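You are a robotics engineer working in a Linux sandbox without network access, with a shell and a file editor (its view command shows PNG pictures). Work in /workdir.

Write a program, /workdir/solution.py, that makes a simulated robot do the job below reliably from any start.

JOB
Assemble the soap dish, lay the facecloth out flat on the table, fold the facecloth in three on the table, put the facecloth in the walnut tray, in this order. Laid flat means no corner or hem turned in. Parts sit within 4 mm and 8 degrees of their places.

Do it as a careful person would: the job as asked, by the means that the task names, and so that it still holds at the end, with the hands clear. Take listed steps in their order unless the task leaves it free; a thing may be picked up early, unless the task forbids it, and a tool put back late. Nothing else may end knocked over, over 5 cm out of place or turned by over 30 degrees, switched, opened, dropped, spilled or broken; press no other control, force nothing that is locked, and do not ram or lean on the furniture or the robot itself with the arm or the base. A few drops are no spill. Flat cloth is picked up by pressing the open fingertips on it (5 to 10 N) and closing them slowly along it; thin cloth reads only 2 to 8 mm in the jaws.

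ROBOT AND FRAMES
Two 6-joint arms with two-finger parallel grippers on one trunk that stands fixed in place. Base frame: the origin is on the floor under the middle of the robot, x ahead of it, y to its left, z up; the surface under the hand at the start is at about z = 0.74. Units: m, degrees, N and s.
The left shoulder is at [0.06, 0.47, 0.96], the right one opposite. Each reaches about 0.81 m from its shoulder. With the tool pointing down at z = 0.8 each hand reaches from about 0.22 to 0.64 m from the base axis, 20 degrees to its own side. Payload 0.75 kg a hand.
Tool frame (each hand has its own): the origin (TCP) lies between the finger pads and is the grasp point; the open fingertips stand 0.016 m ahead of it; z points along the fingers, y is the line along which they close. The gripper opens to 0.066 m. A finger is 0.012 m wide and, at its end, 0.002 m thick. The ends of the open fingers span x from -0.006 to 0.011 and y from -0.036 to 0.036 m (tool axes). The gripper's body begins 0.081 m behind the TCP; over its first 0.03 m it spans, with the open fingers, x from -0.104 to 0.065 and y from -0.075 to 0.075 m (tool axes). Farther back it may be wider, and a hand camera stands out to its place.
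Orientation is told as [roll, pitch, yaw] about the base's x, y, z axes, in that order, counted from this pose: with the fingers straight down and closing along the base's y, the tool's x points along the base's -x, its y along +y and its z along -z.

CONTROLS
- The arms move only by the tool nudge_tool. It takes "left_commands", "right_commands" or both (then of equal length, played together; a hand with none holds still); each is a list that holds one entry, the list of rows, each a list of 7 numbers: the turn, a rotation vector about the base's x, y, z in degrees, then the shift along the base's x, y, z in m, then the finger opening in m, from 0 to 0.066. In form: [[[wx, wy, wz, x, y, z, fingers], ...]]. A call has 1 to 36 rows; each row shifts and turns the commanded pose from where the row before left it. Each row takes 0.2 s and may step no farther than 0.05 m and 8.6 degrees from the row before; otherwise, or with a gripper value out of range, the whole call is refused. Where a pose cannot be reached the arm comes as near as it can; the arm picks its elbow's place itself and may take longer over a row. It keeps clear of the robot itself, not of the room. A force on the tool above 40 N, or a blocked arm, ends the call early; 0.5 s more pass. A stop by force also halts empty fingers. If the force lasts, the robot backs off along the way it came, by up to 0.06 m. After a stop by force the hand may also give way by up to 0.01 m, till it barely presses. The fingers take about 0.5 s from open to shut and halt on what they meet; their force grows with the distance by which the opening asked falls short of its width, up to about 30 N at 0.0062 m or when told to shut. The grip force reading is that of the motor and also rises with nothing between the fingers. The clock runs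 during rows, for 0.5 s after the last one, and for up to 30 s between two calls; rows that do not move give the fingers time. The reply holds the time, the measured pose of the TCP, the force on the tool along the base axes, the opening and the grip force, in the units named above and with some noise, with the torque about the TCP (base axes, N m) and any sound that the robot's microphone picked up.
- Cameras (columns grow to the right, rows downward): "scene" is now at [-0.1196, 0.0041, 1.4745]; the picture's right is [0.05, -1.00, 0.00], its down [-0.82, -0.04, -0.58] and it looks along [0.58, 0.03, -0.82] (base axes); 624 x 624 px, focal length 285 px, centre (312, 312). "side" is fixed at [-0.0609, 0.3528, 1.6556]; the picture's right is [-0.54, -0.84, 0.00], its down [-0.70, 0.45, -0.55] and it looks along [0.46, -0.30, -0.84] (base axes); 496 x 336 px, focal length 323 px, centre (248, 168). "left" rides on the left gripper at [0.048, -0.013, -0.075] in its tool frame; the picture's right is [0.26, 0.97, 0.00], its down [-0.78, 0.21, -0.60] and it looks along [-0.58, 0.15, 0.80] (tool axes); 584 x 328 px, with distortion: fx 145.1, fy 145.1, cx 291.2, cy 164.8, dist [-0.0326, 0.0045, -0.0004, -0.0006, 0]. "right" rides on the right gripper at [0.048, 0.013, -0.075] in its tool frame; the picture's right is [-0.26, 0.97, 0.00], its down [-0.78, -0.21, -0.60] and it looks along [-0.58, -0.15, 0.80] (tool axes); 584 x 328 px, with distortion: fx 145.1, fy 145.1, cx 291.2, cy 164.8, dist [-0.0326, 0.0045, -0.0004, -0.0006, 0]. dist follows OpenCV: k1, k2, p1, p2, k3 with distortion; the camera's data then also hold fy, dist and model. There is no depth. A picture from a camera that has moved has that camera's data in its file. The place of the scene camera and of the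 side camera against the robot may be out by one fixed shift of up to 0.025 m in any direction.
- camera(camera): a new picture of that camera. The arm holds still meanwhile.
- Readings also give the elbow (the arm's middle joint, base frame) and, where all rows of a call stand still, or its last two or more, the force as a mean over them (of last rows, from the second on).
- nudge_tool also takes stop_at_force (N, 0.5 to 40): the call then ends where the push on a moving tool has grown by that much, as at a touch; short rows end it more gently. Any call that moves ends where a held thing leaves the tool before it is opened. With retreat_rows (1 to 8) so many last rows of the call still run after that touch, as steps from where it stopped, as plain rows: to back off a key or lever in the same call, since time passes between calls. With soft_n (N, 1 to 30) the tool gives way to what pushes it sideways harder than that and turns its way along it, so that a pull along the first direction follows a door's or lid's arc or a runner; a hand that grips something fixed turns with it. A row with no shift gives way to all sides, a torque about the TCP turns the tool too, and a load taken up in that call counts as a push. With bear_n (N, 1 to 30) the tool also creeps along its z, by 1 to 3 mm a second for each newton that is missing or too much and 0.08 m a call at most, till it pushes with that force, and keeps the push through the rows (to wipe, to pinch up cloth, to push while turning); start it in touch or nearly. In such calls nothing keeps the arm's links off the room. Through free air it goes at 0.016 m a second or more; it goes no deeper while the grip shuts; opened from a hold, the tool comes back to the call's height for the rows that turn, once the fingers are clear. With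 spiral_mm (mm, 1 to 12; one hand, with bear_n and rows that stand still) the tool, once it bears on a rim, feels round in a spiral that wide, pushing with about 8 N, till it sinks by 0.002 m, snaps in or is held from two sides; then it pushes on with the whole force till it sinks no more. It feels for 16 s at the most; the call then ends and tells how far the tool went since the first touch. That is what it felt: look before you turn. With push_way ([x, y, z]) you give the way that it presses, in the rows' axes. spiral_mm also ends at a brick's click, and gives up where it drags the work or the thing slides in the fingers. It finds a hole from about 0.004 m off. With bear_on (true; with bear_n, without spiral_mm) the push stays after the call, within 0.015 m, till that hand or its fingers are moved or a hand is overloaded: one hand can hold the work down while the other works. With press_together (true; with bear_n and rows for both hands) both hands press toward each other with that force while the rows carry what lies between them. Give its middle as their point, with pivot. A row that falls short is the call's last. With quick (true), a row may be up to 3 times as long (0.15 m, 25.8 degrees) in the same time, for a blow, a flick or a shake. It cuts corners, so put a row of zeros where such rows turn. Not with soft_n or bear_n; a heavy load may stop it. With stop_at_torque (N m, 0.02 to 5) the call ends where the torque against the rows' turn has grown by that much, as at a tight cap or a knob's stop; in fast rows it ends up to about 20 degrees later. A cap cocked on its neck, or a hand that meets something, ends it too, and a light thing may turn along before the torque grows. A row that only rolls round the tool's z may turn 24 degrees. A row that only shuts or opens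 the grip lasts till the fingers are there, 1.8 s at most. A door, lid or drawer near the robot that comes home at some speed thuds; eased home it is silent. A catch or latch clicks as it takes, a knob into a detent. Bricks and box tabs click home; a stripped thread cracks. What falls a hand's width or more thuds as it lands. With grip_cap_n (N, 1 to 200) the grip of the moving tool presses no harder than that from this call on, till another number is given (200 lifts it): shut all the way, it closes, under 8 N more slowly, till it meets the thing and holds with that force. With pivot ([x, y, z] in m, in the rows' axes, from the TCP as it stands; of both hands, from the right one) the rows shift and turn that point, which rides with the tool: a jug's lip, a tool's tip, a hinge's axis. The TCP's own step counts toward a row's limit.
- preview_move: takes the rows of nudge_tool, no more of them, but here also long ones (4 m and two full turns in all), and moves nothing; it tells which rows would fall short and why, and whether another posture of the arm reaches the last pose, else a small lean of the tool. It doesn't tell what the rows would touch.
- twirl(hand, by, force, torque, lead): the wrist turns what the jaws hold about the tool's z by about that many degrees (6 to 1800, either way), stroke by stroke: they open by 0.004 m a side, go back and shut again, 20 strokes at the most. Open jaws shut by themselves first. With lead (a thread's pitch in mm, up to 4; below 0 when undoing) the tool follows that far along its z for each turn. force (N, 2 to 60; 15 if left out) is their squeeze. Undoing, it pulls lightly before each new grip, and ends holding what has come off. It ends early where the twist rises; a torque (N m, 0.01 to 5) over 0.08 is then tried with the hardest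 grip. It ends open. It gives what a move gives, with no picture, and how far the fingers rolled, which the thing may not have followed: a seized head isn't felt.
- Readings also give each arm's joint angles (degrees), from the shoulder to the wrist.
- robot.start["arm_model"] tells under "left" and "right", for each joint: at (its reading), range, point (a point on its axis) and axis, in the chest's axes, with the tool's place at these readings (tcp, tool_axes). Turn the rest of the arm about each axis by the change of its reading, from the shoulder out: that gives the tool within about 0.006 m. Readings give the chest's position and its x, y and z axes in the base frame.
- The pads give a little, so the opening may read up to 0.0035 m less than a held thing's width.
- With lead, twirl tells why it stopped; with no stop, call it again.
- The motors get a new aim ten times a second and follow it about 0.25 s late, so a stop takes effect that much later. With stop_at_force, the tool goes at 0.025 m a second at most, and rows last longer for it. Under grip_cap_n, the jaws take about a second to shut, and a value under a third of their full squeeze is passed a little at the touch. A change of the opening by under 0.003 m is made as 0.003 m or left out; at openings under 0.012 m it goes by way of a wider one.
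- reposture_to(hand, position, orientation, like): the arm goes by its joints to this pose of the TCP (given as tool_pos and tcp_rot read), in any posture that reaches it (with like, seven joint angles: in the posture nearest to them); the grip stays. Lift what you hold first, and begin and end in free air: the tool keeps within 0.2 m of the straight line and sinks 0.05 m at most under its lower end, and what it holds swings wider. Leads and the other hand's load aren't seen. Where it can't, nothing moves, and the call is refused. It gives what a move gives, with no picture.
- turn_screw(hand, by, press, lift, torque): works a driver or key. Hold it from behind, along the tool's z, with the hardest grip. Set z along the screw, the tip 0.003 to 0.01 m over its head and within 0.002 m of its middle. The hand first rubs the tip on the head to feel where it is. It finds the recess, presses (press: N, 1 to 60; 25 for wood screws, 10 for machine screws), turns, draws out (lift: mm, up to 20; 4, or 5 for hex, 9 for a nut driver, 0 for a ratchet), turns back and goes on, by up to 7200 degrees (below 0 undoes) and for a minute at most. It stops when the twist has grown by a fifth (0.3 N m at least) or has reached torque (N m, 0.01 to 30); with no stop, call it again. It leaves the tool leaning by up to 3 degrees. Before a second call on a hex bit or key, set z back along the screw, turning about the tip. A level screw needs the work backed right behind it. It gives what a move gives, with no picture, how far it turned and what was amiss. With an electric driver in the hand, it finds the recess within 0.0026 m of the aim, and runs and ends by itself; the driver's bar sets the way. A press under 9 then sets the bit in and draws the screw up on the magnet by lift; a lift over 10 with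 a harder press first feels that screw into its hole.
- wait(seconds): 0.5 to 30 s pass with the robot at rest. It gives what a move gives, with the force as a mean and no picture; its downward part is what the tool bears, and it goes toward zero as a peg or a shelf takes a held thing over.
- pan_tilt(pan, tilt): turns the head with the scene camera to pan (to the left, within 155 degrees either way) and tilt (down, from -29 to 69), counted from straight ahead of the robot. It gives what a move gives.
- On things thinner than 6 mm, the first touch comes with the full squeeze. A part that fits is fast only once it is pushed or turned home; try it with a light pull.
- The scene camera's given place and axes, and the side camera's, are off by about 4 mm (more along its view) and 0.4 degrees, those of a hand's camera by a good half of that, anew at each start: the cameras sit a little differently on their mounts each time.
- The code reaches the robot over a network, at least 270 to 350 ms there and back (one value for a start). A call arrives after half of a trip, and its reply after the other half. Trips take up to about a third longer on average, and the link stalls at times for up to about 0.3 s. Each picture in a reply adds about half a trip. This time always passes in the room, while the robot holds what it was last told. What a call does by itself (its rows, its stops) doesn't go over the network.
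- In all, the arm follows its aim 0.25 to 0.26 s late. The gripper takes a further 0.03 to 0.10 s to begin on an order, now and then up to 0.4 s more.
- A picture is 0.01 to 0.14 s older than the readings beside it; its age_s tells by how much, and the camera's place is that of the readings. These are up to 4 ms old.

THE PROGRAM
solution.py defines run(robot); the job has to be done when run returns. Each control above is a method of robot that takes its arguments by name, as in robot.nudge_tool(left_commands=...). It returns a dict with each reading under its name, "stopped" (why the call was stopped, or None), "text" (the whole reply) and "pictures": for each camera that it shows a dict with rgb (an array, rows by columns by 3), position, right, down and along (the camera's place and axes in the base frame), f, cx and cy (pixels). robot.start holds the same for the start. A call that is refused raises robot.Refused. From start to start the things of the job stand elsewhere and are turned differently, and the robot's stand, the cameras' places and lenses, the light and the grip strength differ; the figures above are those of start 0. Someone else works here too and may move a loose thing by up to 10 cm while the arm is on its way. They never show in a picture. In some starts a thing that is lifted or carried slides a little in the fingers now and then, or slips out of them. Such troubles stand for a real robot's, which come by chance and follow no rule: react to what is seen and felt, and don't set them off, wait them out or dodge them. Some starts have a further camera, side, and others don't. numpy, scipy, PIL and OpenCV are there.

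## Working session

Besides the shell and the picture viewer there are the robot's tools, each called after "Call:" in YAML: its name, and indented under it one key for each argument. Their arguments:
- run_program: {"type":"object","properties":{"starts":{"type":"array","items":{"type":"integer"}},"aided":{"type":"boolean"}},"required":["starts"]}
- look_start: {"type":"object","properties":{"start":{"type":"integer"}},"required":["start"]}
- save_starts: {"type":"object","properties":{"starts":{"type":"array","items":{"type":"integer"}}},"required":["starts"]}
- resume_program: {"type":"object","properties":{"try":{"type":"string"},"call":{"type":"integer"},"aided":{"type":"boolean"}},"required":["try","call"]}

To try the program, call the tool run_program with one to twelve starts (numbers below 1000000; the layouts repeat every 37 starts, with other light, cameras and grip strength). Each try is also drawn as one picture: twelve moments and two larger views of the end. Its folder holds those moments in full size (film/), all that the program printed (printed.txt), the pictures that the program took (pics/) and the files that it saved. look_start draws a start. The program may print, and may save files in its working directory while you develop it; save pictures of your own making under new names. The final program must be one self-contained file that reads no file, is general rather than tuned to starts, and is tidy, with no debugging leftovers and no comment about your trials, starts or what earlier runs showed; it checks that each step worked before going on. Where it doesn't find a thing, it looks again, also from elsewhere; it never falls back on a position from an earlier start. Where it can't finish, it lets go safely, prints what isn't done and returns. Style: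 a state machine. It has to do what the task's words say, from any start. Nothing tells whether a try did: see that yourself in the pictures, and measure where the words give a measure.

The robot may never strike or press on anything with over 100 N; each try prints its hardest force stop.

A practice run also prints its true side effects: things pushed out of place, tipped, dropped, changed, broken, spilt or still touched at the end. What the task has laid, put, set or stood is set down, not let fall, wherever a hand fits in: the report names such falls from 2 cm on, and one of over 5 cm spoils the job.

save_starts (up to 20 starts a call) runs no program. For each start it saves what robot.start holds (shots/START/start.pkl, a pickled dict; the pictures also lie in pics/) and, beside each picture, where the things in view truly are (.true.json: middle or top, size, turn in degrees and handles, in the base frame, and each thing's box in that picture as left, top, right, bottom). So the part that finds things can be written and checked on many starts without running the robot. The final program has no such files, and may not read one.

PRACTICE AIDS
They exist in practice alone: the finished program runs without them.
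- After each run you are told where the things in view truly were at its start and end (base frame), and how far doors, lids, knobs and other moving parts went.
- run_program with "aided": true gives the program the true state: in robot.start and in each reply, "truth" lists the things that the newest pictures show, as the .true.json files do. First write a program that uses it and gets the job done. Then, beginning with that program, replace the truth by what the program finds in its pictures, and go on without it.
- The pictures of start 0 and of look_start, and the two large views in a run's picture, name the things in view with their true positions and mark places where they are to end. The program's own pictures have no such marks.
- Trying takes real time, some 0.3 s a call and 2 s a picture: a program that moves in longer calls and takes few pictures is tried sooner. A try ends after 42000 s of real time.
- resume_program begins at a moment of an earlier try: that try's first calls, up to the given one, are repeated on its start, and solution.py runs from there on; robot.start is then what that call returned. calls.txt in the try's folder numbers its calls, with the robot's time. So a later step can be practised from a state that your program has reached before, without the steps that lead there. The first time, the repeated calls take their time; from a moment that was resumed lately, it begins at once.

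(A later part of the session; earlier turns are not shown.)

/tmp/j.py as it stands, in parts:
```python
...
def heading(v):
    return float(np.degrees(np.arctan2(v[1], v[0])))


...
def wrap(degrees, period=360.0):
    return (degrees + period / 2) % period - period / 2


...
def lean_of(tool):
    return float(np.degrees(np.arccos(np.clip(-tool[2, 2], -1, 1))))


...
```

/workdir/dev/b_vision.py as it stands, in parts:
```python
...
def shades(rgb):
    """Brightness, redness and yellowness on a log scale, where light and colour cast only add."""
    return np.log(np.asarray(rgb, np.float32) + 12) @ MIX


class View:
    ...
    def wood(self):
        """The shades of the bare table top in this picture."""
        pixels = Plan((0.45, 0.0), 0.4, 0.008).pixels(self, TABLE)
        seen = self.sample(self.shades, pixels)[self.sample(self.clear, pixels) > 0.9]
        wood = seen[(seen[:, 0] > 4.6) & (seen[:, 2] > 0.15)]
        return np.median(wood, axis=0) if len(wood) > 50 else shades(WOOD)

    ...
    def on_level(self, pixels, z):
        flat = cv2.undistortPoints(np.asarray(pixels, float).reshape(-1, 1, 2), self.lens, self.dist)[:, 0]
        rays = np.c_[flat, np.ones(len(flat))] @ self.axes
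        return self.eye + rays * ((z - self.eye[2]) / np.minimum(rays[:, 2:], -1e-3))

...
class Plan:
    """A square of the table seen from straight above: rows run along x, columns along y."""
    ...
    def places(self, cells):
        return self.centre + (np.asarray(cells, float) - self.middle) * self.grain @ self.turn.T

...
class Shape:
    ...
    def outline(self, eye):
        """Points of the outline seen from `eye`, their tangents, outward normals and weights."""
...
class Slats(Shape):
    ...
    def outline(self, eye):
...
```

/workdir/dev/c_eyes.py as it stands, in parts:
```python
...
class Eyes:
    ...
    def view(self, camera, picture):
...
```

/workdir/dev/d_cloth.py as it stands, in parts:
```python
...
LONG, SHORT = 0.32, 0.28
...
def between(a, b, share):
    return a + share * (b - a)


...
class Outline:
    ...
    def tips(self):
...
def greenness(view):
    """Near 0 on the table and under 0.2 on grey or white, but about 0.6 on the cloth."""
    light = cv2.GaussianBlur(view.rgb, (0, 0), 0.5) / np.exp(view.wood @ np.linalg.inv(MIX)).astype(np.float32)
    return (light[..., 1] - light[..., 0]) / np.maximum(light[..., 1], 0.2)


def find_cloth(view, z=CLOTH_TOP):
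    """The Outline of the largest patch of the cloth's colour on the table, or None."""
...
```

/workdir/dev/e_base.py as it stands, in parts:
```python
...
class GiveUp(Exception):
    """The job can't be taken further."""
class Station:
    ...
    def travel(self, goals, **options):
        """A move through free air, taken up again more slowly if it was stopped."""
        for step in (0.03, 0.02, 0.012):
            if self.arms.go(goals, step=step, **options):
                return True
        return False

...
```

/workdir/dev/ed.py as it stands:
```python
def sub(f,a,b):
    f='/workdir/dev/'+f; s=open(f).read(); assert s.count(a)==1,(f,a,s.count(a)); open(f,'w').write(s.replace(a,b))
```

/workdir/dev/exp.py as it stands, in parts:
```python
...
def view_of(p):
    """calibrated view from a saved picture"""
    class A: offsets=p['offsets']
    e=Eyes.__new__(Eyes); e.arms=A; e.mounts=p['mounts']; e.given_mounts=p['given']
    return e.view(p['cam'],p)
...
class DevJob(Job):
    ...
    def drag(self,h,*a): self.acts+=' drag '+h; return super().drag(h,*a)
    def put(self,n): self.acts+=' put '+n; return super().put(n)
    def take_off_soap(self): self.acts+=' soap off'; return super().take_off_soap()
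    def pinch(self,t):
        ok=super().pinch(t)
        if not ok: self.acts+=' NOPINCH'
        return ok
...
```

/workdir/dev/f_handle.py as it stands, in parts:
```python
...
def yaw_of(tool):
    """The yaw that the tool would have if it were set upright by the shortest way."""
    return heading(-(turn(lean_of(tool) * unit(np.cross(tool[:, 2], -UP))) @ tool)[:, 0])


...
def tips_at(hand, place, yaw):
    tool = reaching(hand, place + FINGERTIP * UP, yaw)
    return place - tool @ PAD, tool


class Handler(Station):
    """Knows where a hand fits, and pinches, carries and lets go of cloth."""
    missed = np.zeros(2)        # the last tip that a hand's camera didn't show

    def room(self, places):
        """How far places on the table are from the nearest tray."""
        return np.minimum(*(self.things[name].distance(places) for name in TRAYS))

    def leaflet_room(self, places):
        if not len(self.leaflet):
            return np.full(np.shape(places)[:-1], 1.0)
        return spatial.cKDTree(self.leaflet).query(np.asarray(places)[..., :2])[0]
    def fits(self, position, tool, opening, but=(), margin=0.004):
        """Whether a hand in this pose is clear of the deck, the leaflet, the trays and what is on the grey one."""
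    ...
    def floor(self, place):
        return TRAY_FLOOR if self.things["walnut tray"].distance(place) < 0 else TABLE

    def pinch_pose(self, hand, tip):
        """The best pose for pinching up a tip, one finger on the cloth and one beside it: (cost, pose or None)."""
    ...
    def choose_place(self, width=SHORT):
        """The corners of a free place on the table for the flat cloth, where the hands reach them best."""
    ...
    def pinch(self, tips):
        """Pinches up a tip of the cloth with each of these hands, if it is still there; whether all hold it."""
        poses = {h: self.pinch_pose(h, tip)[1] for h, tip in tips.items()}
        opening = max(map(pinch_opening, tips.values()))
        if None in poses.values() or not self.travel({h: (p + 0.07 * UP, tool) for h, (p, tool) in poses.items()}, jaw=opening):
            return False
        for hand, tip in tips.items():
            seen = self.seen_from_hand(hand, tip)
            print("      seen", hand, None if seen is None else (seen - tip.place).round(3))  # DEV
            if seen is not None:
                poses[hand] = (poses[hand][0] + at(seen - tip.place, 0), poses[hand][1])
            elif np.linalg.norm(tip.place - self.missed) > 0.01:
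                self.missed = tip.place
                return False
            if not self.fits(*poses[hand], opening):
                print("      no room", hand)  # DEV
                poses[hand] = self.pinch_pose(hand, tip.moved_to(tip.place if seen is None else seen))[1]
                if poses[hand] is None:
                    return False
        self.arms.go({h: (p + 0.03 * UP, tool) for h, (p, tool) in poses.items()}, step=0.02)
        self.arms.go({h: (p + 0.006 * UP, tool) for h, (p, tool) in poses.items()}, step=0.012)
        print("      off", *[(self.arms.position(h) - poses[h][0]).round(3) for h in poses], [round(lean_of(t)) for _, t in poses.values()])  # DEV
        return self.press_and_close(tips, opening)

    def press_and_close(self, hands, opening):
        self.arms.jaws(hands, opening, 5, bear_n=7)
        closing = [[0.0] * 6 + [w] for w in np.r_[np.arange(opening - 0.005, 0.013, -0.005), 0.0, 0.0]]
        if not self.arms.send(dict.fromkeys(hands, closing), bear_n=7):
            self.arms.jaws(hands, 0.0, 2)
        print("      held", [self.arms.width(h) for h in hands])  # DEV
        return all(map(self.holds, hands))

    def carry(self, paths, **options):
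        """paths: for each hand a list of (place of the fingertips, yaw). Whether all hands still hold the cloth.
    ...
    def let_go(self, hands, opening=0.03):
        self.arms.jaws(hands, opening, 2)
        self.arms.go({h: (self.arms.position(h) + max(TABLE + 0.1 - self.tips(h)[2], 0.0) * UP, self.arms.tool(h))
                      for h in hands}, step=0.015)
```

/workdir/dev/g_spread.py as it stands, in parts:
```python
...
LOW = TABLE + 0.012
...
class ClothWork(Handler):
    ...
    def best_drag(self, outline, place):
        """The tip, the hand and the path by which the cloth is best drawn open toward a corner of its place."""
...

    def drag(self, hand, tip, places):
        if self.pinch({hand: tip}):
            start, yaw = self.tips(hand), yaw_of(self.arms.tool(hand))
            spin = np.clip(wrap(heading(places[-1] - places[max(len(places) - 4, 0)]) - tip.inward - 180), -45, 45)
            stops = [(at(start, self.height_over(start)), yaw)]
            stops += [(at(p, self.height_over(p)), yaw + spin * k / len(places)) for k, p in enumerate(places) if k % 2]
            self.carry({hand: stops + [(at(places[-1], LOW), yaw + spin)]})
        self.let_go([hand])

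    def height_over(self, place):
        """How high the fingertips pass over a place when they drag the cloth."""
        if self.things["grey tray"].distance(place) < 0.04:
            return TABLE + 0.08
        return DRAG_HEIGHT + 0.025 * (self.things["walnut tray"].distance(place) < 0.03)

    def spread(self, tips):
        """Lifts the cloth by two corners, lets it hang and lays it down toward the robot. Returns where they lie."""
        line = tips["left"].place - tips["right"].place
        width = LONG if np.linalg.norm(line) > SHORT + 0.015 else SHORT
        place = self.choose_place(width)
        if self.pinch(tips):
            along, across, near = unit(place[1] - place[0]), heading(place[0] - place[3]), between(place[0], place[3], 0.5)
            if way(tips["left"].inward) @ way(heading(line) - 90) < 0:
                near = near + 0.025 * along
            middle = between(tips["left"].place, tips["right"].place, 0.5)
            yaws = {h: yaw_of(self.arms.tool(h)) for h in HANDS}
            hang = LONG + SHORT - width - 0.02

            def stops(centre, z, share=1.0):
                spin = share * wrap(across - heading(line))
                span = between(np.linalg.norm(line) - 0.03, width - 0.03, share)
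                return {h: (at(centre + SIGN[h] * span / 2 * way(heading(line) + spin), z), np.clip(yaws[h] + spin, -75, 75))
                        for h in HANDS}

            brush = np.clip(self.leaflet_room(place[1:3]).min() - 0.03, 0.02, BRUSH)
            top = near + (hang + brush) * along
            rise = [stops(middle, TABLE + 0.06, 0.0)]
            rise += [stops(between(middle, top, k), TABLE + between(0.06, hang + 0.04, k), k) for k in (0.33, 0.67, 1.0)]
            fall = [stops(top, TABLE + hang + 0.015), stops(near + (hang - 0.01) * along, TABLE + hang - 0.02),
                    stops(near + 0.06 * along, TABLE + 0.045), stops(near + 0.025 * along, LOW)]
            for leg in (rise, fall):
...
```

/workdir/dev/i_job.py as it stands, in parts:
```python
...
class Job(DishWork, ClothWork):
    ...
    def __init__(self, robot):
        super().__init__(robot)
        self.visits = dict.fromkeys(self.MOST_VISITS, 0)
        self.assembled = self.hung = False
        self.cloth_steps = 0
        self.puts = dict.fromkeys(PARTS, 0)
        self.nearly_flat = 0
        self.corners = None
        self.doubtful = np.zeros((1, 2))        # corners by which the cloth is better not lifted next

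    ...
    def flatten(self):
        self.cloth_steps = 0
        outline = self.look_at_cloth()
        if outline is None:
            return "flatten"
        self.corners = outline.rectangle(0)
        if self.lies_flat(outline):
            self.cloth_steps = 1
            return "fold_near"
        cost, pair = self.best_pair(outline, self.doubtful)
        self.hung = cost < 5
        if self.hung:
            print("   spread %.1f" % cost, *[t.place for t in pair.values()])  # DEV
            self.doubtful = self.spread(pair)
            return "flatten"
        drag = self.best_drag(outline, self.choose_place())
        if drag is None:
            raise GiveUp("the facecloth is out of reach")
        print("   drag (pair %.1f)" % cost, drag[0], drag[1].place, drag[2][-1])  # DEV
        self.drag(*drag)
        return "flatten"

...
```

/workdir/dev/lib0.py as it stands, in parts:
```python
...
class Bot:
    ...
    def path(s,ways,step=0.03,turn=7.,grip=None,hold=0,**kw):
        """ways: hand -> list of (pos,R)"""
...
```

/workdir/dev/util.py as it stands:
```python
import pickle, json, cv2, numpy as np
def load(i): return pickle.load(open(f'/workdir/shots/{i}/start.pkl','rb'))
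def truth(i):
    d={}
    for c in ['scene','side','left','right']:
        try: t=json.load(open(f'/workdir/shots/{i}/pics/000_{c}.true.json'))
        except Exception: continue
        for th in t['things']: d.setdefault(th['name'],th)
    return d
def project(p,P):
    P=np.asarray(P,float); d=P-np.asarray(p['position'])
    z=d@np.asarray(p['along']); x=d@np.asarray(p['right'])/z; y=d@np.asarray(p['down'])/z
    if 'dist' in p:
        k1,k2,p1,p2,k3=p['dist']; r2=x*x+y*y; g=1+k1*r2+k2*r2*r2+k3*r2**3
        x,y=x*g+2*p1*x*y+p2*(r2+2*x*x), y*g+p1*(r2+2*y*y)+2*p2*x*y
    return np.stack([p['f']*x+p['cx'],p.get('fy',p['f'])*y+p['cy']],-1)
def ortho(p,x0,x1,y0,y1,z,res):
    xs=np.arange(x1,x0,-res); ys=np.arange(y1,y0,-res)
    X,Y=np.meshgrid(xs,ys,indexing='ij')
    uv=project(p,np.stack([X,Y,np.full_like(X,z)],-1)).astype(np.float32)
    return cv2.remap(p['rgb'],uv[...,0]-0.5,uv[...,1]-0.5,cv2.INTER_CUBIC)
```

Call:
resume_program:
  try: "046_start125"
  call: 152
  aided: true

```text
start 125: the program ran to its end; ended at 907 s after 264 calls; force stops 0; side effects: none; picture: runs/049_start125/film.png
truly, at the start (base frame, m): china soap dish middle [0.291, 0.114, 0.755], turned -5.0 degrees; bamboo soap rack middle [0.3, 0.214, 0.756], turned -5.0 degrees; pink rose soap middle [0.326, 0.307, 0.758], turned 7.0 degrees; facecloth middle [0.533, 0.204, 0.757], its own corners [[0.655, 0.192, 0.743], [0.536, 0.243, 0.743], [0.547, 0.284, 0.759], [0.506, 0.071, 0.743]], 34% lying open; table top [0.588, -0.229, 0.74], turned 90.0 degrees; walnut tray top [0.42, -0.433, 0.746], turned 96.0 degrees; grey soap tray middle [0.299, 0.202, 0.746], turned -95.0 degrees
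truly, at the end (base frame, m): china soap dish middle [0.291, 0.111, 0.755], turned -5.0 degrees; bamboo soap rack middle [0.291, 0.11, 0.762], turned -5.0 degrees; pink rose soap middle [0.29, 0.109, 0.785], turned -5.0 degrees; facecloth middle [0.484, -0.029, 0.756], its own corners [[0.516, -0.015, 0.77], [0.555, 0.037, 0.754], [0.482, 0.086, 0.755], [0.511, 0.029, 0.76]], 23% lying open; table top [0.588, -0.229, 0.74], turned 90.0 degrees; walnut tray top [0.42, -0.433, 0.746], turned 96.0 degrees; grey soap tray middle [0.299, 0.202, 0.746], turned -95.0 degrees; walnut tray middle [0.42, -0.433, 0.753], turned -84.0 degrees
put_away p0 c17 open 0.34 a0.36 box 0.288 0.119 fill 0.93 DROP
check p3 c19 open 0.23 a0.27 box 0.192 0.161 fill 0.79 in 0.007
flatten p4 c30 open 0.23 a0.28 box 0.196 0.164 fill 0.79 drag right
flatten p6 c41 open 0.23 a0.24 box 0.194 0.135 fill 0.83 drag right
flatten p8 c52 open 0.23 a0.25 box 0.192 0.139 fill 0.82 drag left
flatten p10 c62 open 0.23 a0.20 box 0.306 0.079 fill 0.76 drag left NOPINCH
flatten p12 c72 open 0.23 a0.20 box 0.305 0.079 fill 0.76 drag left NOPINCH
flatten p14 c82 open 0.23 a0.20 box 0.305 0.079 fill 0.76 drag left NOPINCH
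flatten p16 c92 open 0.23 a0.20 box 0.306 0.079 fill 0.76 drag left NOPINCH
flatten p18 c102 open 0.23 a0.20 box 0.306 0.079 fill 0.75 drag left NOPINCH
flatten p20 c112 open 0.23 a0.20 box 0.305 0.079 fill 0.75 drag left NOPINCH
flatten p22 c122 open 0.23 a0.20 box 0.305 0.079 fill 0.76 drag left NOPINCH
flatten p24 c132 open 0.23 a0.20 box 0.306 0.079 fill 0.76 drag left NOPINCH
flatten p26 c142 open 0.23 a0.20 box 0.306 0.079 fill 0.76 drag left NOPINCH
flatten p28 c148 open 0.23 a0.20 box 0.306 0.079 fill 0.76 drag left NOPINCH
flatten p30 c158 open 0.23 a0.20 box 0.306 0.079 fill 0.75 drag left NOPINCH
flatten p32 c168 open 0.23 a0.21 box 0.306 0.079 fill 0.76 drag left NOPINCH
flatten p34 c178 open 0.23 a0.20 box 0.306 0.079 fill 0.75 drag left NOPINCH
flatten p36 c188 open 0.23 a0.20 box 0.306 0.079 fill 0.76 drag left NOPINCH
flatten p38 c194 open 0.23 a0.21 box 0.306 0.079 fill 0.77 drag left NOPINCH
flatten p40 c204 open 0.23 a0.20 box 0.306 0.079 fill 0.76 drag left NOPINCH
flatten p42 c214 open 0.23 a0.21 box 0.306 0.079 fill 0.77 drag left NOPINCH
flatten p44 c224 open 0.23 a0.20 box 0.306 0.079 fill 0.76 drag left NOPINCH
flatten p46 c234 open 0.23 a0.21 box 0.305 0.079 fill 0.77 drag left NOPINCH
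flatten p48 c244 open 0.23 a0.20 box 0.305 0.079 fill 0.76 drag left NOPINCH
flatten p50 c254 open 0.23 a0.20 box 0.306 0.079 fill 0.76 drag left NOPINCH
flatten p52 c264 open 0.23 a0.20 box 0.305 0.079 fill 0.76 drag left NOPINCH
Traceback (most recent call last):
  File "/workdir/dev/exp.py", line 31, in run
    try: f(robot)
         ~^^^^^^^
  File "solution.py", line 21, in run
    s.run('put_away')
    ~~~~~^^^^^^^^^^^^
  File "/workdir/dev/exp.py", line 42, in run
    if self.visits[state]>self.MOST_VISITS[state]: raise GiveUp(state)
                                                   ^^^^^^^^^^^^^^^^^^^
e_base.GiveUp: flatten
```

Call:
resume_program:
  try: "046_start124"
  call: 153
  aided: true

```text
start 124: the program ran to its end; ended at 667 s after 103 calls; force stops 0; side effects: none; picture: runs/050_start124/film.png
truly, at the start (base frame, m): china soap dish middle [0.295, 0.114, 0.755], turned 5.0 degrees; bamboo soap rack middle [0.287, 0.214, 0.756], turned 5.0 degrees; pink rose soap middle [0.279, 0.302, 0.758], turned 5.0 degrees; facecloth middle [0.582, 0.212, 0.757], its own corners [[0.692, 0.181, 0.747], [0.6, 0.258, 0.743], [0.561, 0.345, 0.768], [0.486, 0.093, 0.744]], 36% lying open; table top [0.588, -0.229, 0.74], turned 90.0 degrees; walnut tray top [0.424, -0.421, 0.746], turned 89.0 degrees; grey soap tray middle [0.287, 0.202, 0.746], turned -85.0 degrees; walnut tray middle [0.424, -0.421, 0.753], turned -91.0 degrees
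truly, at the end (base frame, m): china soap dish middle [0.295, 0.115, 0.755], turned 5.0 degrees; bamboo soap rack middle [0.295, 0.114, 0.762], turned 5.0 degrees; pink rose soap middle [0.295, 0.114, 0.785], turned 5.0 degrees; facecloth middle [0.423, -0.417, 0.756], its own corners [[0.286, -0.486, 0.749], [0.557, -0.482, 0.749], [0.559, -0.401, 0.766], [0.284, -0.408, 0.767]], 37% lying open; table top [0.588, -0.229, 0.74], turned 90.0 degrees; walnut tray top [0.424, -0.421, 0.746], turned 89.0 degrees; walnut tray middle [0.424, -0.421, 0.753], turned -91.0 degrees
put_away p0 c15 open 0.35 a0.37 box 0.286 0.123 fill 0.93 DROP
check p2 c17 open 0.33 a0.32 box 0.212 0.175 fill 0.77 in 0.258
flatten p3 c30 open 0.33 a0.33 box 0.216 0.179 fill 0.77 spread
flatten p6 c44 open 0.77 a0.78 [274 251 290 226] d0.2 spread
flatten p9 c57 open 0.96 a0.96 [274 322 275 309] d0.1 spread
flatten p12 c59 open 1.0 a1.02 [327 280 330 272] d0.6
fold_near p13 c70 
fold_far p15 c83 open 0.65 a0.65 [202 280 208 287] d0.6
put_away p18 c97 open 0.35 a0.36 box 0.286 0.121 fill 0.94
check p21 c99 open 0.37 a0.37 box 0.303 0.120 fill 0.90 in -0.018
assemble p22 c103
```

Call:
resume_program:
  try: "046_start121"
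  call: 168
  aided: true

```text
start 121: the program ran to its end; ended at 641 s after 99 calls; force stops 0; side effects: none; picture: runs/051_start121/film.png
truly, at the start (base frame, m): china soap dish middle [0.311, 0.252, 0.755], turned -3.0 degrees; bamboo soap rack middle [0.315, 0.352, 0.756], turned -3.0 degrees; pink rose soap middle [0.319, 0.44, 0.758], turned -3.0 degrees; facecloth middle [0.543, 0.315, 0.757], its own corners [[0.633, 0.241, 0.743], [0.566, 0.35, 0.743], [0.601, 0.373, 0.763], [0.461, 0.221, 0.743]], 34% lying open; table top [0.588, -0.129, 0.74], turned 90.0 degrees; walnut tray top [0.439, -0.351, 0.746], turned 80.0 degrees; grey soap tray middle [0.315, 0.34, 0.746], turned -93.0 degrees; walnut tray middle [0.439, -0.351, 0.753], turned -100.0 degrees
truly, at the end (base frame, m): china soap dish middle [0.311, 0.25, 0.755], turned -2.0 degrees; bamboo soap rack middle [0.312, 0.25, 0.762], turned -2.0 degrees; pink rose soap middle [0.312, 0.25, 0.785], turned -2.0 degrees; facecloth middle [0.439, -0.349, 0.755], its own corners [[0.579, -0.323, 0.755], [0.303, -0.296, 0.755], [0.295, -0.371, 0.767], [0.565, -0.413, 0.767]], 35% lying open; table top [0.588, -0.129, 0.74], turned 90.0 degrees; walnut tray top [0.439, -0.351, 0.746], turned 80.0 degrees
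put_away p0 c14 open 0.35 a0.35 box 0.283 0.120 fill 0.92 DROP
check p2 c16 open 0.23 a0.24 box 0.173 0.155 fill 0.79 in 0.463
flatten p3 c27 open 0.23 a0.25 box 0.177 0.158 fill 0.79 drag left
flatten p5 c40 open 0.29 a0.31 box 0.229 0.157 fill 0.77 spread
flatten p8 c53 open 0.57 a0.57 box 0.358 0.209 fill 0.68 spread
flatten p11 c55 open 1.0 a1.01 [322 279 332 274] d0.4
fold_near p12 c66 
fold_far p14 c79 open 0.67 a0.67 [203 279 218 285] d0.5
put_away p17 c93 open 0.35 a0.36 box 0.284 0.122 fill 0.95
check p20 c95 open 0.35 a0.38 box 0.298 0.124 fill 0.91 in -0.022
assemble p21 c99
```

```bash
cd /workdir && sed -n '10,48p' runs/048_start127/log.txt | cut -c1-170; sed -n '12,62p' runs/049_start125/log.txt | cut -c1-170; python3 dev/sheet.py 048,049 '003*,004*,005*,006*,008*,009*,010*,011*' 4
```

```text
   open 0.17 a0.19 box 0.177 0.140 fill 0.70 in 0.038 [[0.224, -0.447, 0.748], [0.266, -0.43, 0.748], [0.259, -0.347, 0.749], [0.221, -0.416, 0.758]]
check p2 c18 open 0.17 a0.19 box 0.177 0.140 fill 0.70 in 0.038
== flatten pic 3 call 18 t 357.6
   open 0.17 a0.20 box 0.181 0.143 fill 0.70 [[0.224, -0.447, 0.748], [0.266, -0.43, 0.748], [0.259, -0.347, 0.749], [0.221, -0.416, 0.758]]
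   drag (pair inf) right [ 0.381 -0.501] [ 0.583 -0.144]
      seen right None
flatten p3 c24 open 0.17 a0.20 box 0.181 0.143 fill 0.70 drag right NOPINCH
== flatten pic 5 call 24 t 369.2
   open 0.17 a0.20 box 0.181 0.143 fill 0.70 [[0.224, -0.447, 0.748], [0.266, -0.43, 0.748], [0.259, -0.347, 0.749], [0.221, -0.416, 0.758]]
   drag (pair inf) right [ 0.381 -0.501] [ 0.583 -0.144]
      seen right None
      off [-0.001  0.001  0.007] [0]
      held [0.0]
flatten p5 c34 open 0.17 a0.20 box 0.181 0.143 fill 0.70 drag right NOPINCH
== flatten pic 7 call 34 t 397.2
   open 0.17 a0.20 box 0.174 0.141 fill 0.71 [[0.226, -0.446, 0.747], [0.266, -0.43, 0.748], [0.259, -0.347, 0.749], [0.22, -0.416, 0.759]]
   drag (pair inf) right [ 0.373 -0.498] [ 0.583 -0.144]
      seen right None
      off [0.    0.    0.005] [12]
      held [0.0]
flatten p7 c44 open 0.17 a0.20 box 0.174 0.141 fill 0.71 drag right NOPINCH
== flatten pic 9 call 44 t 420.8
   open 0.17 a0.19 box 0.173 0.141 fill 0.72 [[0.226, -0.446, 0.747], [0.266, -0.43, 0.748], [0.259, -0.347, 0.749], [0.22, -0.416, 0.759]]
   drag (pair inf) right [ 0.374 -0.497] [ 0.583 -0.144]
      seen right None
      off [-0.001 -0.001  0.006] [12]
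      held [0.0]
flatten p9 c54 open 0.17 a0.19 box 0.173 0.141 fill 0.72 drag right NOPINCH
== flatten pic 11 call 54 t 444.1
   open 0.17 a0.20 box 0.174 0.141 fill 0.71 [[0.226, -0.446, 0.747], [0.266, -0.43, 0.748], [0.259, -0.347, 0.749], [0.22, -0.416, 0.759]]
   drag (pair inf) right [ 0.374 -0.497] [ 0.583 -0.144]
      seen right None
      off [ 0.001 -0.001  0.005] [12]
      held [0.0]
flatten p11 c64 open 0.17 a0.20 box 0.174 0.141 fill 0.71 drag right NOPINCH
== flatten pic 13 call 64 t 467.4
   open 0.17 a0.20 box 0.174 0.141 fill 0.71 [[0.226, -0.446, 0.747], [0.266, -0.43, 0.748], [0.259, -0.347, 0.749], [0.22, -0.416, 0.759]]
   drag (pair inf) right [ 0.373 -0.497] [ 0.583 -0.144]
      seen right None
check p3 c19 open 0.23 a0.27 box 0.192 0.161 fill 0.79 in 0.007
== flatten pic 4 call 19 t 376.2
   open 0.23 a0.28 box 0.196 0.164 fill 0.79 [[0.338, -0.422, 0.785], [0.268, -0.413, 0.753], [0.277, -0.509, 0.764], [0.319, -0.466, 0.765]]
   drag (pair inf) right [ 0.274 -0.407] [ 0.287 -0.009]
      seen right [-0.    0.01]
      off [-0.001  0.     0.007] [0]
      held [0.0055]
      carried None [0.005] [ 0.003 -0.002 -0.002]
flatten p4 c30 open 0.23 a0.28 box 0.196 0.164 fill 0.79 drag right
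== flatten pic 6 call 30 t 404.4
   open 0.23 a0.24 box 0.194 0.135 fill 0.83 [[0.31, -0.064, 0.77], [0.281, -0.006, 0.755], [0.208, -0.058, 0.753], [0.267, -0.057, 0.76]]
   drag (pair 7.1) right [ 0.35 -0.19] [ 0.324 -0.244]
      seen right [-0.006  0.001]
      off [0.001 0.002 0.011] [0]
      held [0.009]
      carried None [0.0073] [0.003 0.005 0.009]
flatten p6 c41 open 0.23 a0.24 box 0.194 0.135 fill 0.83 drag right
== flatten pic 8 call 41 t 431.9
   open 0.23 a0.25 box 0.192 0.139 fill 0.82 [[0.34, -0.134, 0.77], [0.328, -0.066, 0.756], [0.242, -0.091, 0.757], [0.304, -0.109, 0.759]]
   drag (pair 5.5) left [ 0.346 -0.057] [0.556 0.034]
      seen left [0.001 0.001]
      off [ 0.001 -0.     0.01 ] [16]
      held [0.0044]
      carried None [0.0042] [-0.004 -0.008  0.004]
flatten p8 c52 open 0.23 a0.25 box 0.192 0.139 fill 0.82 drag left
== flatten pic 10 call 52 t 461.1
   open 0.23 a0.20 box 0.306 0.079 fill 0.76 [[0.516, -0.015, 0.77], [0.555, 0.037, 0.754], [0.482, 0.086, 0.755], [0.511, 0.029, 0.76]]
   drag (pair inf) left [0.516 0.417] [0.565 0.024]
      seen left [-0.011  0.007]
      off [0.    0.002 0.009] [0]
      held [0.0]
flatten p10 c62 open 0.23 a0.20 box 0.306 0.079 fill 0.76 drag left NOPINCH
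== flatten pic 12 call 62 t 484.3
   open 0.23 a0.20 box 0.305 0.079 fill 0.76 [[0.516, -0.015, 0.77], [0.555, 0.037, 0.754], [0.482, 0.086, 0.755], [0.511, 0.029, 0.76]]
   drag (pair inf) left [0.516 0.417] [0.565 0.024]
      seen left [-0.015  0.009]
      off [ 0.001 -0.     0.008] [0]
      held [0.0]
flatten p12 c72 open 0.23 a0.20 box 0.305 0.079 fill 0.76 drag left NOPINCH
== flatten pic 14 call 72 t 505.2
   open 0.23 a0.20 box 0.305 0.079 fill 0.76 [[0.516, -0.015, 0.77], [0.555, 0.037, 0.754], [0.482, 0.086, 0.755], [0.511, 0.029, 0.76]]
   drag (pair inf) left [0.516 0.417] [0.565 0.024]
      seen left [-0.012  0.007]
      off [-0.    -0.     0.005] [0]
      held [0.0]
flatten p14 c82 open 0.23 a0.20 box 0.305 0.079 fill 0.76 drag left NOPINCH
== flatten pic 16 call 82 t 526.2
   open 0.23 a0.20 box 0.306 0.079 fill 0.76 [[0.516, -0.015, 0.77], [0.555, 0.037, 0.754], [0.482, 0.086, 0.755], [0.511, 0.029, 0.76]]
   drag (pair inf) left [0.516 0.417] [0.565 0.024]
      seen left [-0.016  0.008]
      off [0.    0.002 0.007] [0]
['/workdir/runs/048_start127', '/workdir/runs/049_start125'] 16
```

View /workdir/view/s.png

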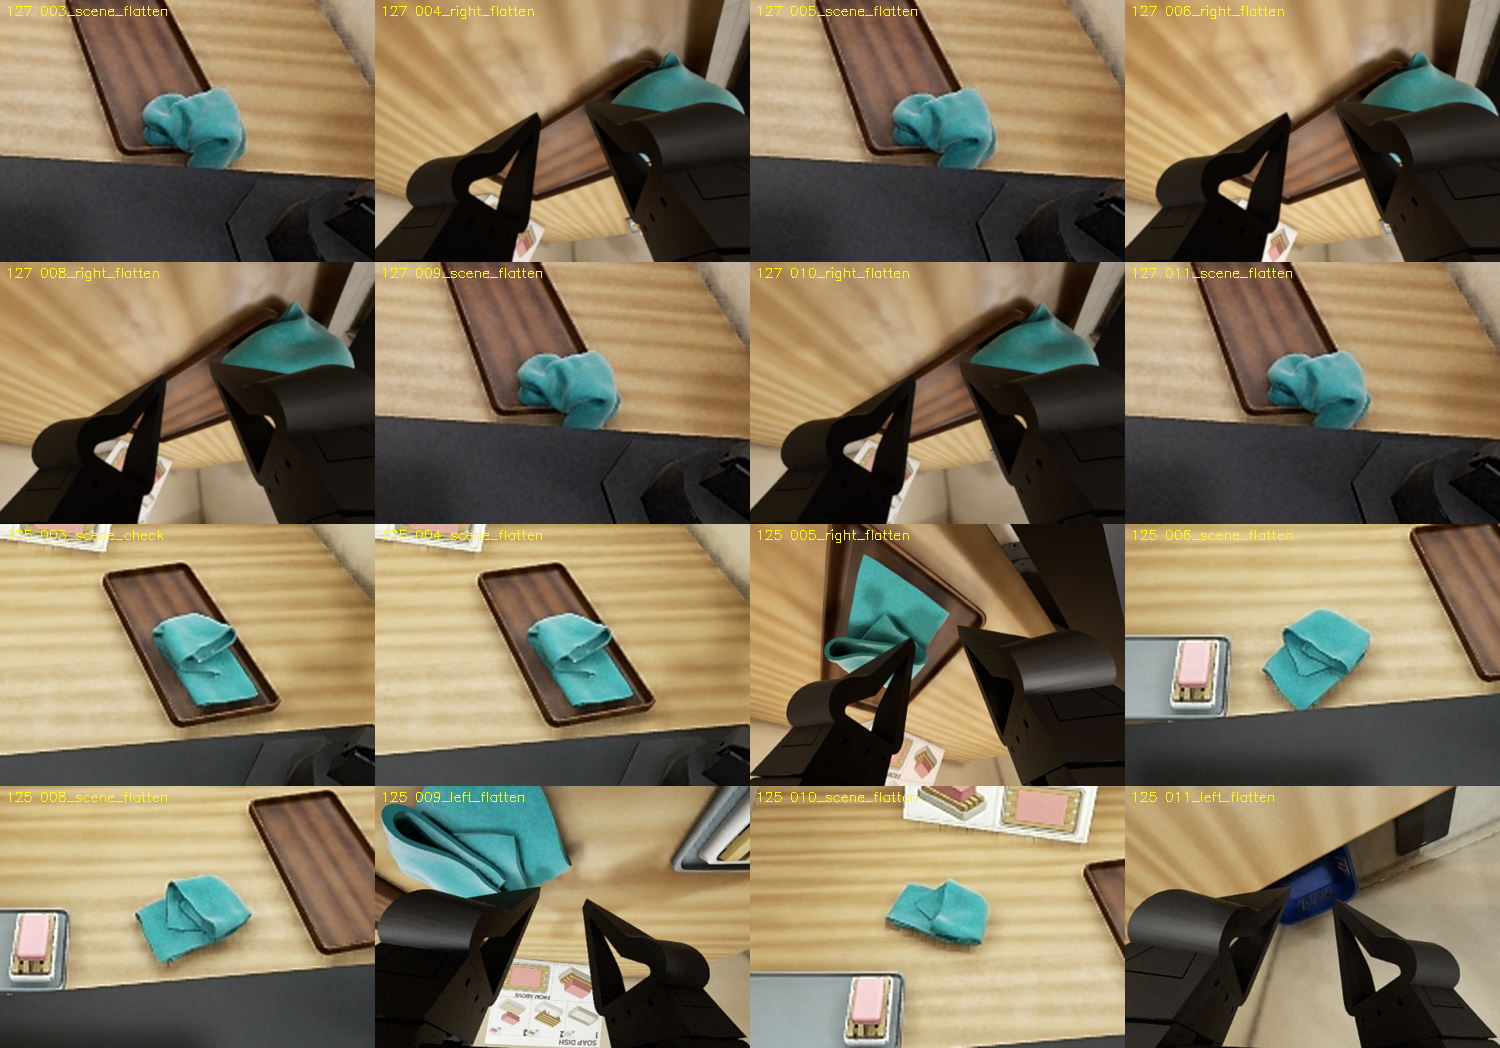

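```bash
cd /workdir && ls shots | head -50 | tr '\n' ' '; cat > dev/t_blobs.py <<'E'
import sys,glob; sys.path.insert(0,'/workdir/dev')
from exp import *
from util import project
def blobs(view,c,name):
    green=greenness(view)
    x, y, _ = view.on_level(np.indices(green.shape)[::-1].reshape(2, -1).T, CLOTH_TOP).T.reshape(3, *green.shape)
    labels, count = ndimage.label((green > 0.38) & (x > 0.1) & (x < FARTHEST + 0.1) & (np.abs(y) < 0.8))
    sizes=np.bincount(labels.ravel())[1:]; out=[]
    for k in np.argsort(-sizes)[:3]:
        if sizes[k]<100: break
        m=labels==k+1; s=view.shades[m]-view.wood; light=np.median(view.rgb[m],0)/np.exp(view.wood@np.linalg.inv(MIX))
        mid=np.array([x[m].mean(),y[m].mean()])
        out.append((name,np.linalg.norm(mid-c[:2])<0.12,sizes[k],mid.round(2),light.round(2),np.median(view.rgb[m],0)))
    return out
rows=[]
for d in sorted(glob.glob('/workdir/runs/0[345]*')):
    fs=sorted(glob.glob(d+'/p*scene_flatten.pkl'))
    for f in fs[:1]+fs[-1:]:
        p=pickle.load(open(f,'rb'))
        if 'mounts' in p and 'facecloth' in p['truth']: rows+=blobs(view_of(p),np.array(p['truth']['facecloth']['centre']),f[14:-18])
c=np.array([r[4] for r in rows if r[1]]); print(len(c),'cloth: G',c[:,1].min(),c[:,1].max(),'B/G',(c[:,2]/c[:,1]).min(),(c[:,2]/c[:,1]).max(),'size',min(r[2] for r in rows if r[1]))
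for r in rows:
    if not r[1]: print(r[0],*r[2:],'B/G %.2f'%(r[4][2]/r[4][1]))
E
python3 dev/t_blobs.py
```

```text
0 1 10 11 12 13 14 15 16 17 18 19 2 20 21 22 23 24 25 26 27 28 29 3 30 31 32 33 34 35 36 37 38 39 4 5 6 7 8 9 92 cloth: G 0.67 1.02 B/G 1.2307693 1.4509804 size 1292
033_start12/p030 201 [0.4  0.53] [0.03 0.13 0.49] [ 7. 22. 64.] B/G 3.77
033_start12/p038 223 [0.4  0.52] [0.03 0.14 0.52] [ 7. 23. 64.] B/G 3.71
033_start13/p026 1428 [0.36 0.46] [0.03 0.13 0.53] [ 6. 21. 64.] B/G 4.08
033_start13/p035 1540 [0.37 0.46] [0.03 0.14 0.57] [ 6. 21. 64.] B/G 4.07
033_start14/p026 1697 [0.36 0.46] [0.05 0.15 0.5 ] [11. 30. 75.] B/G 3.33
033_start14/p034 1780 [0.36 0.46] [0.05 0.16 0.55] [11.5 30.  75. ] B/G 3.44
033_start7/p026 648 [0.41 0.5 ] [0.04 0.12 0.45] [ 7. 23. 65.] B/G 3.75
033_start7/p038 773 [0.41 0.5 ] [0.04 0.12 0.48] [ 7. 22. 63.] B/G 4.00
033_start9/p028 378 [0.38 0.54] [0.04 0.13 0.43] [ 7. 22. 57.] B/G 3.31
033_start9/p055 496 [0.39 0.53] [0.04 0.13 0.46] [ 8. 22. 56.] B/G 3.54
044_start74/p048 249 [0.39 0.53] [0.04 0.13 0.5 ] [ 7. 21. 63.] B/G 3.85
044_start74/p053 263 [0.39 0.53] [0.03 0.13 0.53] [ 6. 20. 62.] B/G 4.08
044_start75/p026 1029 [0.39 0.49] [0.05 0.16 0.5 ] [11. 33. 79.] B/G 3.12
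044_start75/p033 1057 [0.39 0.49] [0.06 0.17 0.54] [12. 33. 79.] B/G 3.18
044_start76/p039 539 [0.4  0.53] [0.04 0.14 0.5 ] [ 7. 23. 62.] B/G 3.57
044_start76/p044 543 [0.4  0.53] [0.04 0.15 0.53] [ 7. 23. 62.] B/G 3.53
044_start77/p026 1492 [0.36 0.44] [0.05 0.16 0.51] [11. 31. 78.] B/G 3.19
044_start77/p035 1550 [0.36 0.44] [0.05 0.16 0.54] [11. 30. 77.] B/G 3.38
044_start78/p062 132 [0.36 0.53] [0.03 0.12 0.42] [ 7. 21. 53.] B/G 3.50
044_start79/p027 897 [0.35 0.46] [0.03 0.12 0.46] [ 6. 20. 60.] B/G 3.83
044_start79/p032 1019 [0.36 0.45] [0.03 0.13 0.51] [ 6. 20. 60.] B/G 3.92
044_start80/p029 1020 [0.36 0.45] [0.06 0.17 0.52] [14. 33. 76.] B/G 3.06
044_start80/p035 1052 [0.36 0.45] [0.06 0.18 0.56] [14. 33. 77.] B/G 3.11
044_start85/p027 397 [0.4  0.53] [0.05 0.15 0.48] [13. 31. 77.] B/G 3.20
044_start85/p032 411 [0.4  0.53] [0.05 0.16 0.5 ] [13. 31. 76.] B/G 3.12
044_start92/p026 1764 [0.36 0.41] [0.04 0.15 0.57] [ 6. 21. 59.] B/G 3.80
044_start92/p029 1835 [0.36 0.41] [0.04 0.15 0.62] [ 6. 20. 59.] B/G 4.13
044_start95/p026 259 [0.39 0.54] [0.03 0.12 0.43] [ 6. 21. 56.] B/G 3.58
044_start95/p031 299 [0.4  0.54] [0.04 0.13 0.46] [ 7. 21. 56.] B/G 3.54
044_start96/p026 326 [0.39 0.53] [0.04 0.13 0.44] [ 9. 27. 68.] B/G 3.38
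044_start96/p031 354 [0.39 0.53] [0.04 0.14 0.47] [ 9. 27. 68.] B/G 3.36
045_start100/p026 333 [0.4  0.49] [0.05 0.14 0.43] [12. 27. 66.] B/G 3.07
045_start100/p034 416 [0.41 0.49] [0.05 0.14 0.46] [11. 27. 66.] B/G 3.29
045_start102/p026 343 [0.39 0.53] [0.04 0.14 0.44] [10. 26. 59.] B/G 3.14
045_start102/p031 373 [0.39 0.53] [0.05 0.14 0.47] [11. 26. 59.] B/G 3.36
045_start103/p035 350 [0.4  0.53] [0.05 0.15 0.45] [11. 30. 73.] B/G 3.00
045_start103/p040 348 [0.4  0.53] [0.05 0.15 0.48] [10. 29. 73.] B/G 3.20
045_start104/p026 150 [0.35 0.53] [0.04 0.12 0.41] [ 8. 24. 62.] B/G 3.42
045_start104/p034 162 [0.35 0.53] [0.04 0.13 0.43] [ 8. 24. 61.] B/G 3.31
045_start105/p026 687 [0.39 0.53] [0.05 0.16 0.49] [12. 36. 84.] B/G 3.06
045_start105/p031 723 [0.39 0.53] [0.05 0.17 0.52] [12. 35. 84.] B/G 3.06
045_start106/p026 389 [0.37 0.5 ] [0.04 0.13 0.47] [ 8. 22. 61.] B/G 3.62
045_start106/p026 130 [0.49 0.48] [0.05 0.13 0.44] [ 9. 22. 57.] B/G 3.38
045_start106/p030 648 [0.4 0.5] [0.04 0.13 0.48] [ 8. 21. 58.] B/G 3.69
045_start107/p026 1042 [0.36 0.46] [0.04 0.14 0.54] [ 9. 25. 71.] B/G 3.86
045_start107/p034 1107 [0.36 0.46] [0.04 0.15 0.59] [ 9. 25. 71.] B/G 3.93
045_start108/p026 113 [0.39 0.54] [0.07 0.16 0.49] [14. 26. 59.] B/G 3.06
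045_start108/p031 147 [0.39 0.54] [0.04 0.13 0.51] [ 7. 20. 57.] B/G 3.92
045_start97/p026 358 [0.39 0.53] [0.04 0.13 0.48] [ 8. 22. 60.] B/G 3.69
045_start97/p041 425 [0.39 0.53] [0.04 0.13 0.52] [ 7. 20. 60.] B/G 4.00
045_start98/p031 1041 [0.39 0.48] [0.05 0.16 0.48] [13. 35. 87.] B/G 3.00
045_start98/p036 1098 [0.39 0.48] [0.06 0.17 0.51] [13. 35. 87.] B/G 3.00
045_start99/p039 1295 [0.37 0.45] [0.07 0.18 0.53] [17. 38. 87.] B/G 2.94
045_start99/p043 1333 [0.37 0.45] [0.07 0.18 0.57] [17. 38. 86.] B/G 3.17
046_start101/p026 718 [0.38 0.49] [0.07 0.2  0.62] [15. 36. 85.] B/G 3.10
046_start101/p037 733 [0.38 0.49] [0.07 0.2  0.65] [15. 35. 85.] B/G 3.25
046_start109/p026 264 [0.36 0.53] [0.03 0.12 0.46] [ 7. 21. 57.] B/G 3.83
046_start109/p038 344 [0.38 0.53] [0.03 0.13 0.48] [ 7. 21. 55.] B/G 3.69
046_start110/p030 1763 [0.37 0.46] [0.06 0.18 0.58] [14. 34. 81.] B/G 3.22
046_start110/p040 1826 [0.37 0.45] [0.06 0.18 0.61] [14. 34. 81.] B/G 3.39
046_start118/p026 579 [0.39 0.49] [0.05 0.16 0.5 ] [10. 29. 71.] B/G 3.12
046_start118/p036 597 [0.39 0.49] [0.05 0.17 0.54] [10. 29. 71.] B/G 3.18
046_start120/p026 118 [0.36 0.54] [0.09 0.19 0.51] [18.  32.  66.5] B/G 2.68
046_start120/p040 204 [0.37 0.54] [0.08 0.17 0.5 ] [15. 27. 59.] B/G 2.94
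046_start121/p031 165 [0.37 0.54] [0.09 0.18 0.51] [16. 28. 56.] B/G 2.83
046_start121/p041 264 [0.39 0.53] [0.05 0.15 0.49] [ 9. 22. 51.] B/G 3.27
046_start123/p026 291 [0.4  0.53] [0.04 0.13 0.43] [ 9. 26. 67.] B/G 3.31
046_start123/p037 323 [0.4  0.53] [0.04 0.13 0.46] [ 9. 26. 67.] B/G 3.54
046_start124/p026 1130 [0.36 0.46] [0.05 0.15 0.48] [10.  26.5 65. ] B/G 3.20
046_start124/p036 1232 [0.36 0.46] [0.05 0.15 0.53] [10. 26. 65.] B/G 3.53
046_start125/p030 1383 [0.36 0.46] [0.06 0.17 0.54] [12. 33. 77.] B/G 3.18
046_start125/p037 1416 [0.36 0.46] [0.06 0.18 0.59] [12.  33.  77.5] B/G 3.28
046_start126/p031 143 [0.37 0.52] [0.09 0.17 0.53] [17. 28. 63.] B/G 3.12
046_start126/p042 224 [0.37 0.51] [0.05 0.14 0.52] [ 9. 21. 57.] B/G 3.71
046_start127/p030 279 [0.39 0.53] [0.03 0.12 0.45] [ 7. 21. 61.] B/G 3.75
046_start127/p035 326 [0.4  0.53] [0.04 0.13 0.47] [ 7. 22. 60.] B/G 3.62
046_start98/p030 1043 [0.39 0.48] [0.05 0.16 0.48] [13. 35. 87.] B/G 3.00
046_start98/p035 1097 [0.39 0.48] [0.06 0.17 0.51] [13. 35. 87.] B/G 3.00
047_start123/p000 318 [0.4  0.53] [0.04 0.13 0.45] [ 9. 25. 66.] B/G 3.46
047_start123/p012 327 [0.4  0.53] [0.04 0.13 0.46] [ 9. 26. 67.] B/G 3.54
048_start127/p003 289 [0.4  0.53] [0.03 0.12 0.45] [ 7. 22. 61.] B/G 3.75
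048_start127/p051 288 [0.4  0.53] [0.04 0.12 0.45] [ 8. 22. 61.] B/G 3.75
049_start125/p004 1389 [0.36 0.46] [0.06 0.17 0.54] [12. 33. 77.] B/G 3.18
049_start125/p052 1398 [0.36 0.46] [0.06 0.17 0.56] [12. 33. 78.] B/G 3.29
050_start124/p003 1159 [0.37 0.46] [0.05 0.15 0.51] [10. 26. 65.] B/G 3.40
050_start124/p012 1223 [0.36 0.46] [0.05 0.15 0.53] [10. 26. 65.] B/G 3.53
051_start121/p003 199 [0.38 0.54] [0.08 0.17 0.51] [14. 27. 55.] B/G 3.00
051_start121/p011 246 [0.4  0.53] [0.06 0.15 0.5 ] [10.5 22.  51. ] B/G 3.33
```

```bash
cd /workdir/dev && python3 - <<'E'
from ed import sub
sub('d_cloth.py','''    """Near 0 on the table and under 0.2 on grey or white, but about 0.6 on the cloth."""''','''    """Near 0 on the table and on blue, under 0.2 on grey or white, but about 0.6 on the cloth."""''')
sub('d_cloth.py','''    return (light[..., 1] - light[..., 0]) / np.maximum(light[..., 1], 0.2)''','''    red, green, blue = np.moveaxis(light, -1, 0)
    return (green - red) / np.maximum(green, 0.2) * (blue < 2.1 * green)''')
sub('g_spread.py','''    def drag(self, hand, tip, places):
        if self.pinch({hand: tip}):
            start, yaw = self.tips(hand), yaw_of(self.arms.tool(hand))
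            spin = np.clip(wrap(heading(places[-1] - places[max(len(places) - 4, 0)]) - tip.inward - 180), -45, 45)
            stops = [(at(start, self.height_over(start)), yaw)]
            stops += [(at(p, self.height_over(p)), yaw + spin * k / len(places)) for k, p in enumerate(places) if k % 2]
            self.carry({hand: stops + [(at(places[-1], LOW), yaw + spin)]})
        self.let_go([hand])
''','''    def drag(self, hand, tip, places):
        start, yaw = self.tips(hand), yaw_of(self.arms.tool(hand))
        spin = np.clip(wrap(heading(places[-1] - places[max(len(places) - 4, 0)]) - tip.inward - 180), -45, 45)
        stops = [(at(start, self.height_over(start)), yaw)]
        stops += [(at(p, self.height_over(p)), yaw + spin * k / len(places)) for k, p in enumerate(places) if k % 2]
        self.carry({hand: stops + [(at(places[-1], LOW), yaw + spin)]})

    def hang_out(self, hand):
        """Lifts what the hand holds till the cloth hangs, and lays it down slantwise across its place."""
        place, start, yaw = self.choose_place(), self.tips(hand), yaw_of(self.arms.tool(hand))
        first, last = between(place[[1, 3] if hand == "left" else [2, 0]], place.mean(0), 0.2)
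        stops = [(start, 0.3), (first, 0.4), (between(first, last, 0.2), 0.3), (last, 0.04), (last, LOW - TABLE)]
        self.carry({hand: [(at(xy, TABLE + z), yaw * (k == 0)) for k, (xy, z) in enumerate(stops)]})

    def grab(self, outline):
        """Takes a heap as near its middle as the fingers fit; the hand that holds it, or None."""
        grid = Plan(outline.points.mean(0), 0.15, 0.01).grid().reshape(-1, 2)
        depths = [cv2.pointPolygonTest(np.float32(outline.points), tuple(spot), True) for spot in grid]
        for spot in grid[np.argsort(depths)[:-60:-1]]:
            hand = "left" if spot[1] > 0 else "right"
            for yaw in (0, 45, -45, 90):
                position, tool = tips_at(hand, at(spot, self.floor(spot) + 0.003), yaw)
                if lean_of(tool) < 40 and self.fits(position, tool, 0.05):
                    self.travel({hand: (position + 0.12 * UP, tool)}, jaw=0.05)
                    self.arms.go({hand: (position + 0.02 * UP, tool)}, step=0.012, free=False, stop_at_force=15)
                    return hand if self.press_and_close([hand], 0.05) else None
        return None

    def loosen(self, outline, hang):
        """Opens the cloth further with one hand, by dragging it or by letting it hang."""
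        drag = self.best_drag(outline, self.choose_place()) if self.misses < 2 else None
        print("   drag", drag and (drag[0], drag[1].place, drag[2][-1]), hang)  # DEV
        if drag is None:
            self.misses = 0
            hand = self.grab(find_cloth(outline.view, TABLE + 0.025))
            if hand:
                self.hang_out(hand)
        elif self.pinch({drag[0]: drag[1]}):
            self.hang_out(drag[0]) if hang else self.drag(*drag)
        self.let_go(HANDS)
''')
sub('f_handle.py','''    missed = np.zeros(2)        # the last tip that a hand's camera didn't show
''','''    unseen = np.zeros(2)        # the last tip that a hand's camera didn't show
    misses = 0                  # pinches in a row that took nothing
''')
sub('f_handle.py','''tip.place - self.missed) > 0.01:
                self.missed = tip.place''','''tip.place - self.unseen) > 0.01:
                self.unseen = tip.place''')
sub('f_handle.py','''        poses = {h: self.pinch_pose(h, tip)[1] for h, tip in tips.items()}
''','''        self.misses += 1
        poses = {h: self.pinch_pose(h, tip)[1] for h, tip in tips.items()}
''')
sub('f_handle.py','''        return all(map(self.holds, hands))

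    def carry''','''        self.misses *= not all(map(self.holds, hands))
        return all(map(self.holds, hands))

    def carry''')
sub('i_job.py','''        self.hung = cost < 5
''','''        self.hung = cost < 5 and self.misses < 3
''')
sub('i_job.py','''            return "flatten"
        drag = self.best_drag(outline, self.choose_place())
        if drag is None:
            raise GiveUp("the facecloth is out of reach")
        print("   drag (pair %.1f)" % cost, drag[0], drag[1].place, drag[2][-1])  # DEV
        self.drag(*drag)
        return "flatten"
''','''        else:
            self.loosen(outline, self.misses == 0 and outline.area < min(self.area + 0.05 * LONG * SHORT, 0.45 * LONG * SHORT))
        self.area = outline.area
        return "flatten"
''')
sub('i_job.py','''        self.corners = None
''','''        self.corners, self.area = None, 0.0
''')
sub('exp.py','''    def put(self,n)''','''    def hang_out(self,h): self.acts+=' hang '+h; return super().hang_out(h)
    def grab(self,o): self.acts+=' grab'; return super().grab(o)
    def put(self,n)''')
E
sed -n '/def flatten/,/def fold_near/p' i_job.py
```

```text
    def flatten(self):
        self.cloth_steps = 0
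        outline = self.look_at_cloth()
        if outline is None:
            return "flatten"
        self.corners = outline.rectangle(0)
        if self.lies_flat(outline):
            self.cloth_steps = 1
            return "fold_near"
        cost, pair = self.best_pair(outline, self.doubtful)
        self.hung = cost < 5 and self.misses < 3
        if self.hung:
            print("   spread %.1f" % cost, *[t.place for t in pair.values()])  # DEV
            self.doubtful = self.spread(pair)
        else:
            self.loosen(outline, self.misses == 0 and outline.area < min(self.area + 0.05 * LONG * SHORT, 0.45 * LONG * SHORT))
        self.area = outline.area
        return "flatten"

    def fold_near(self):
```

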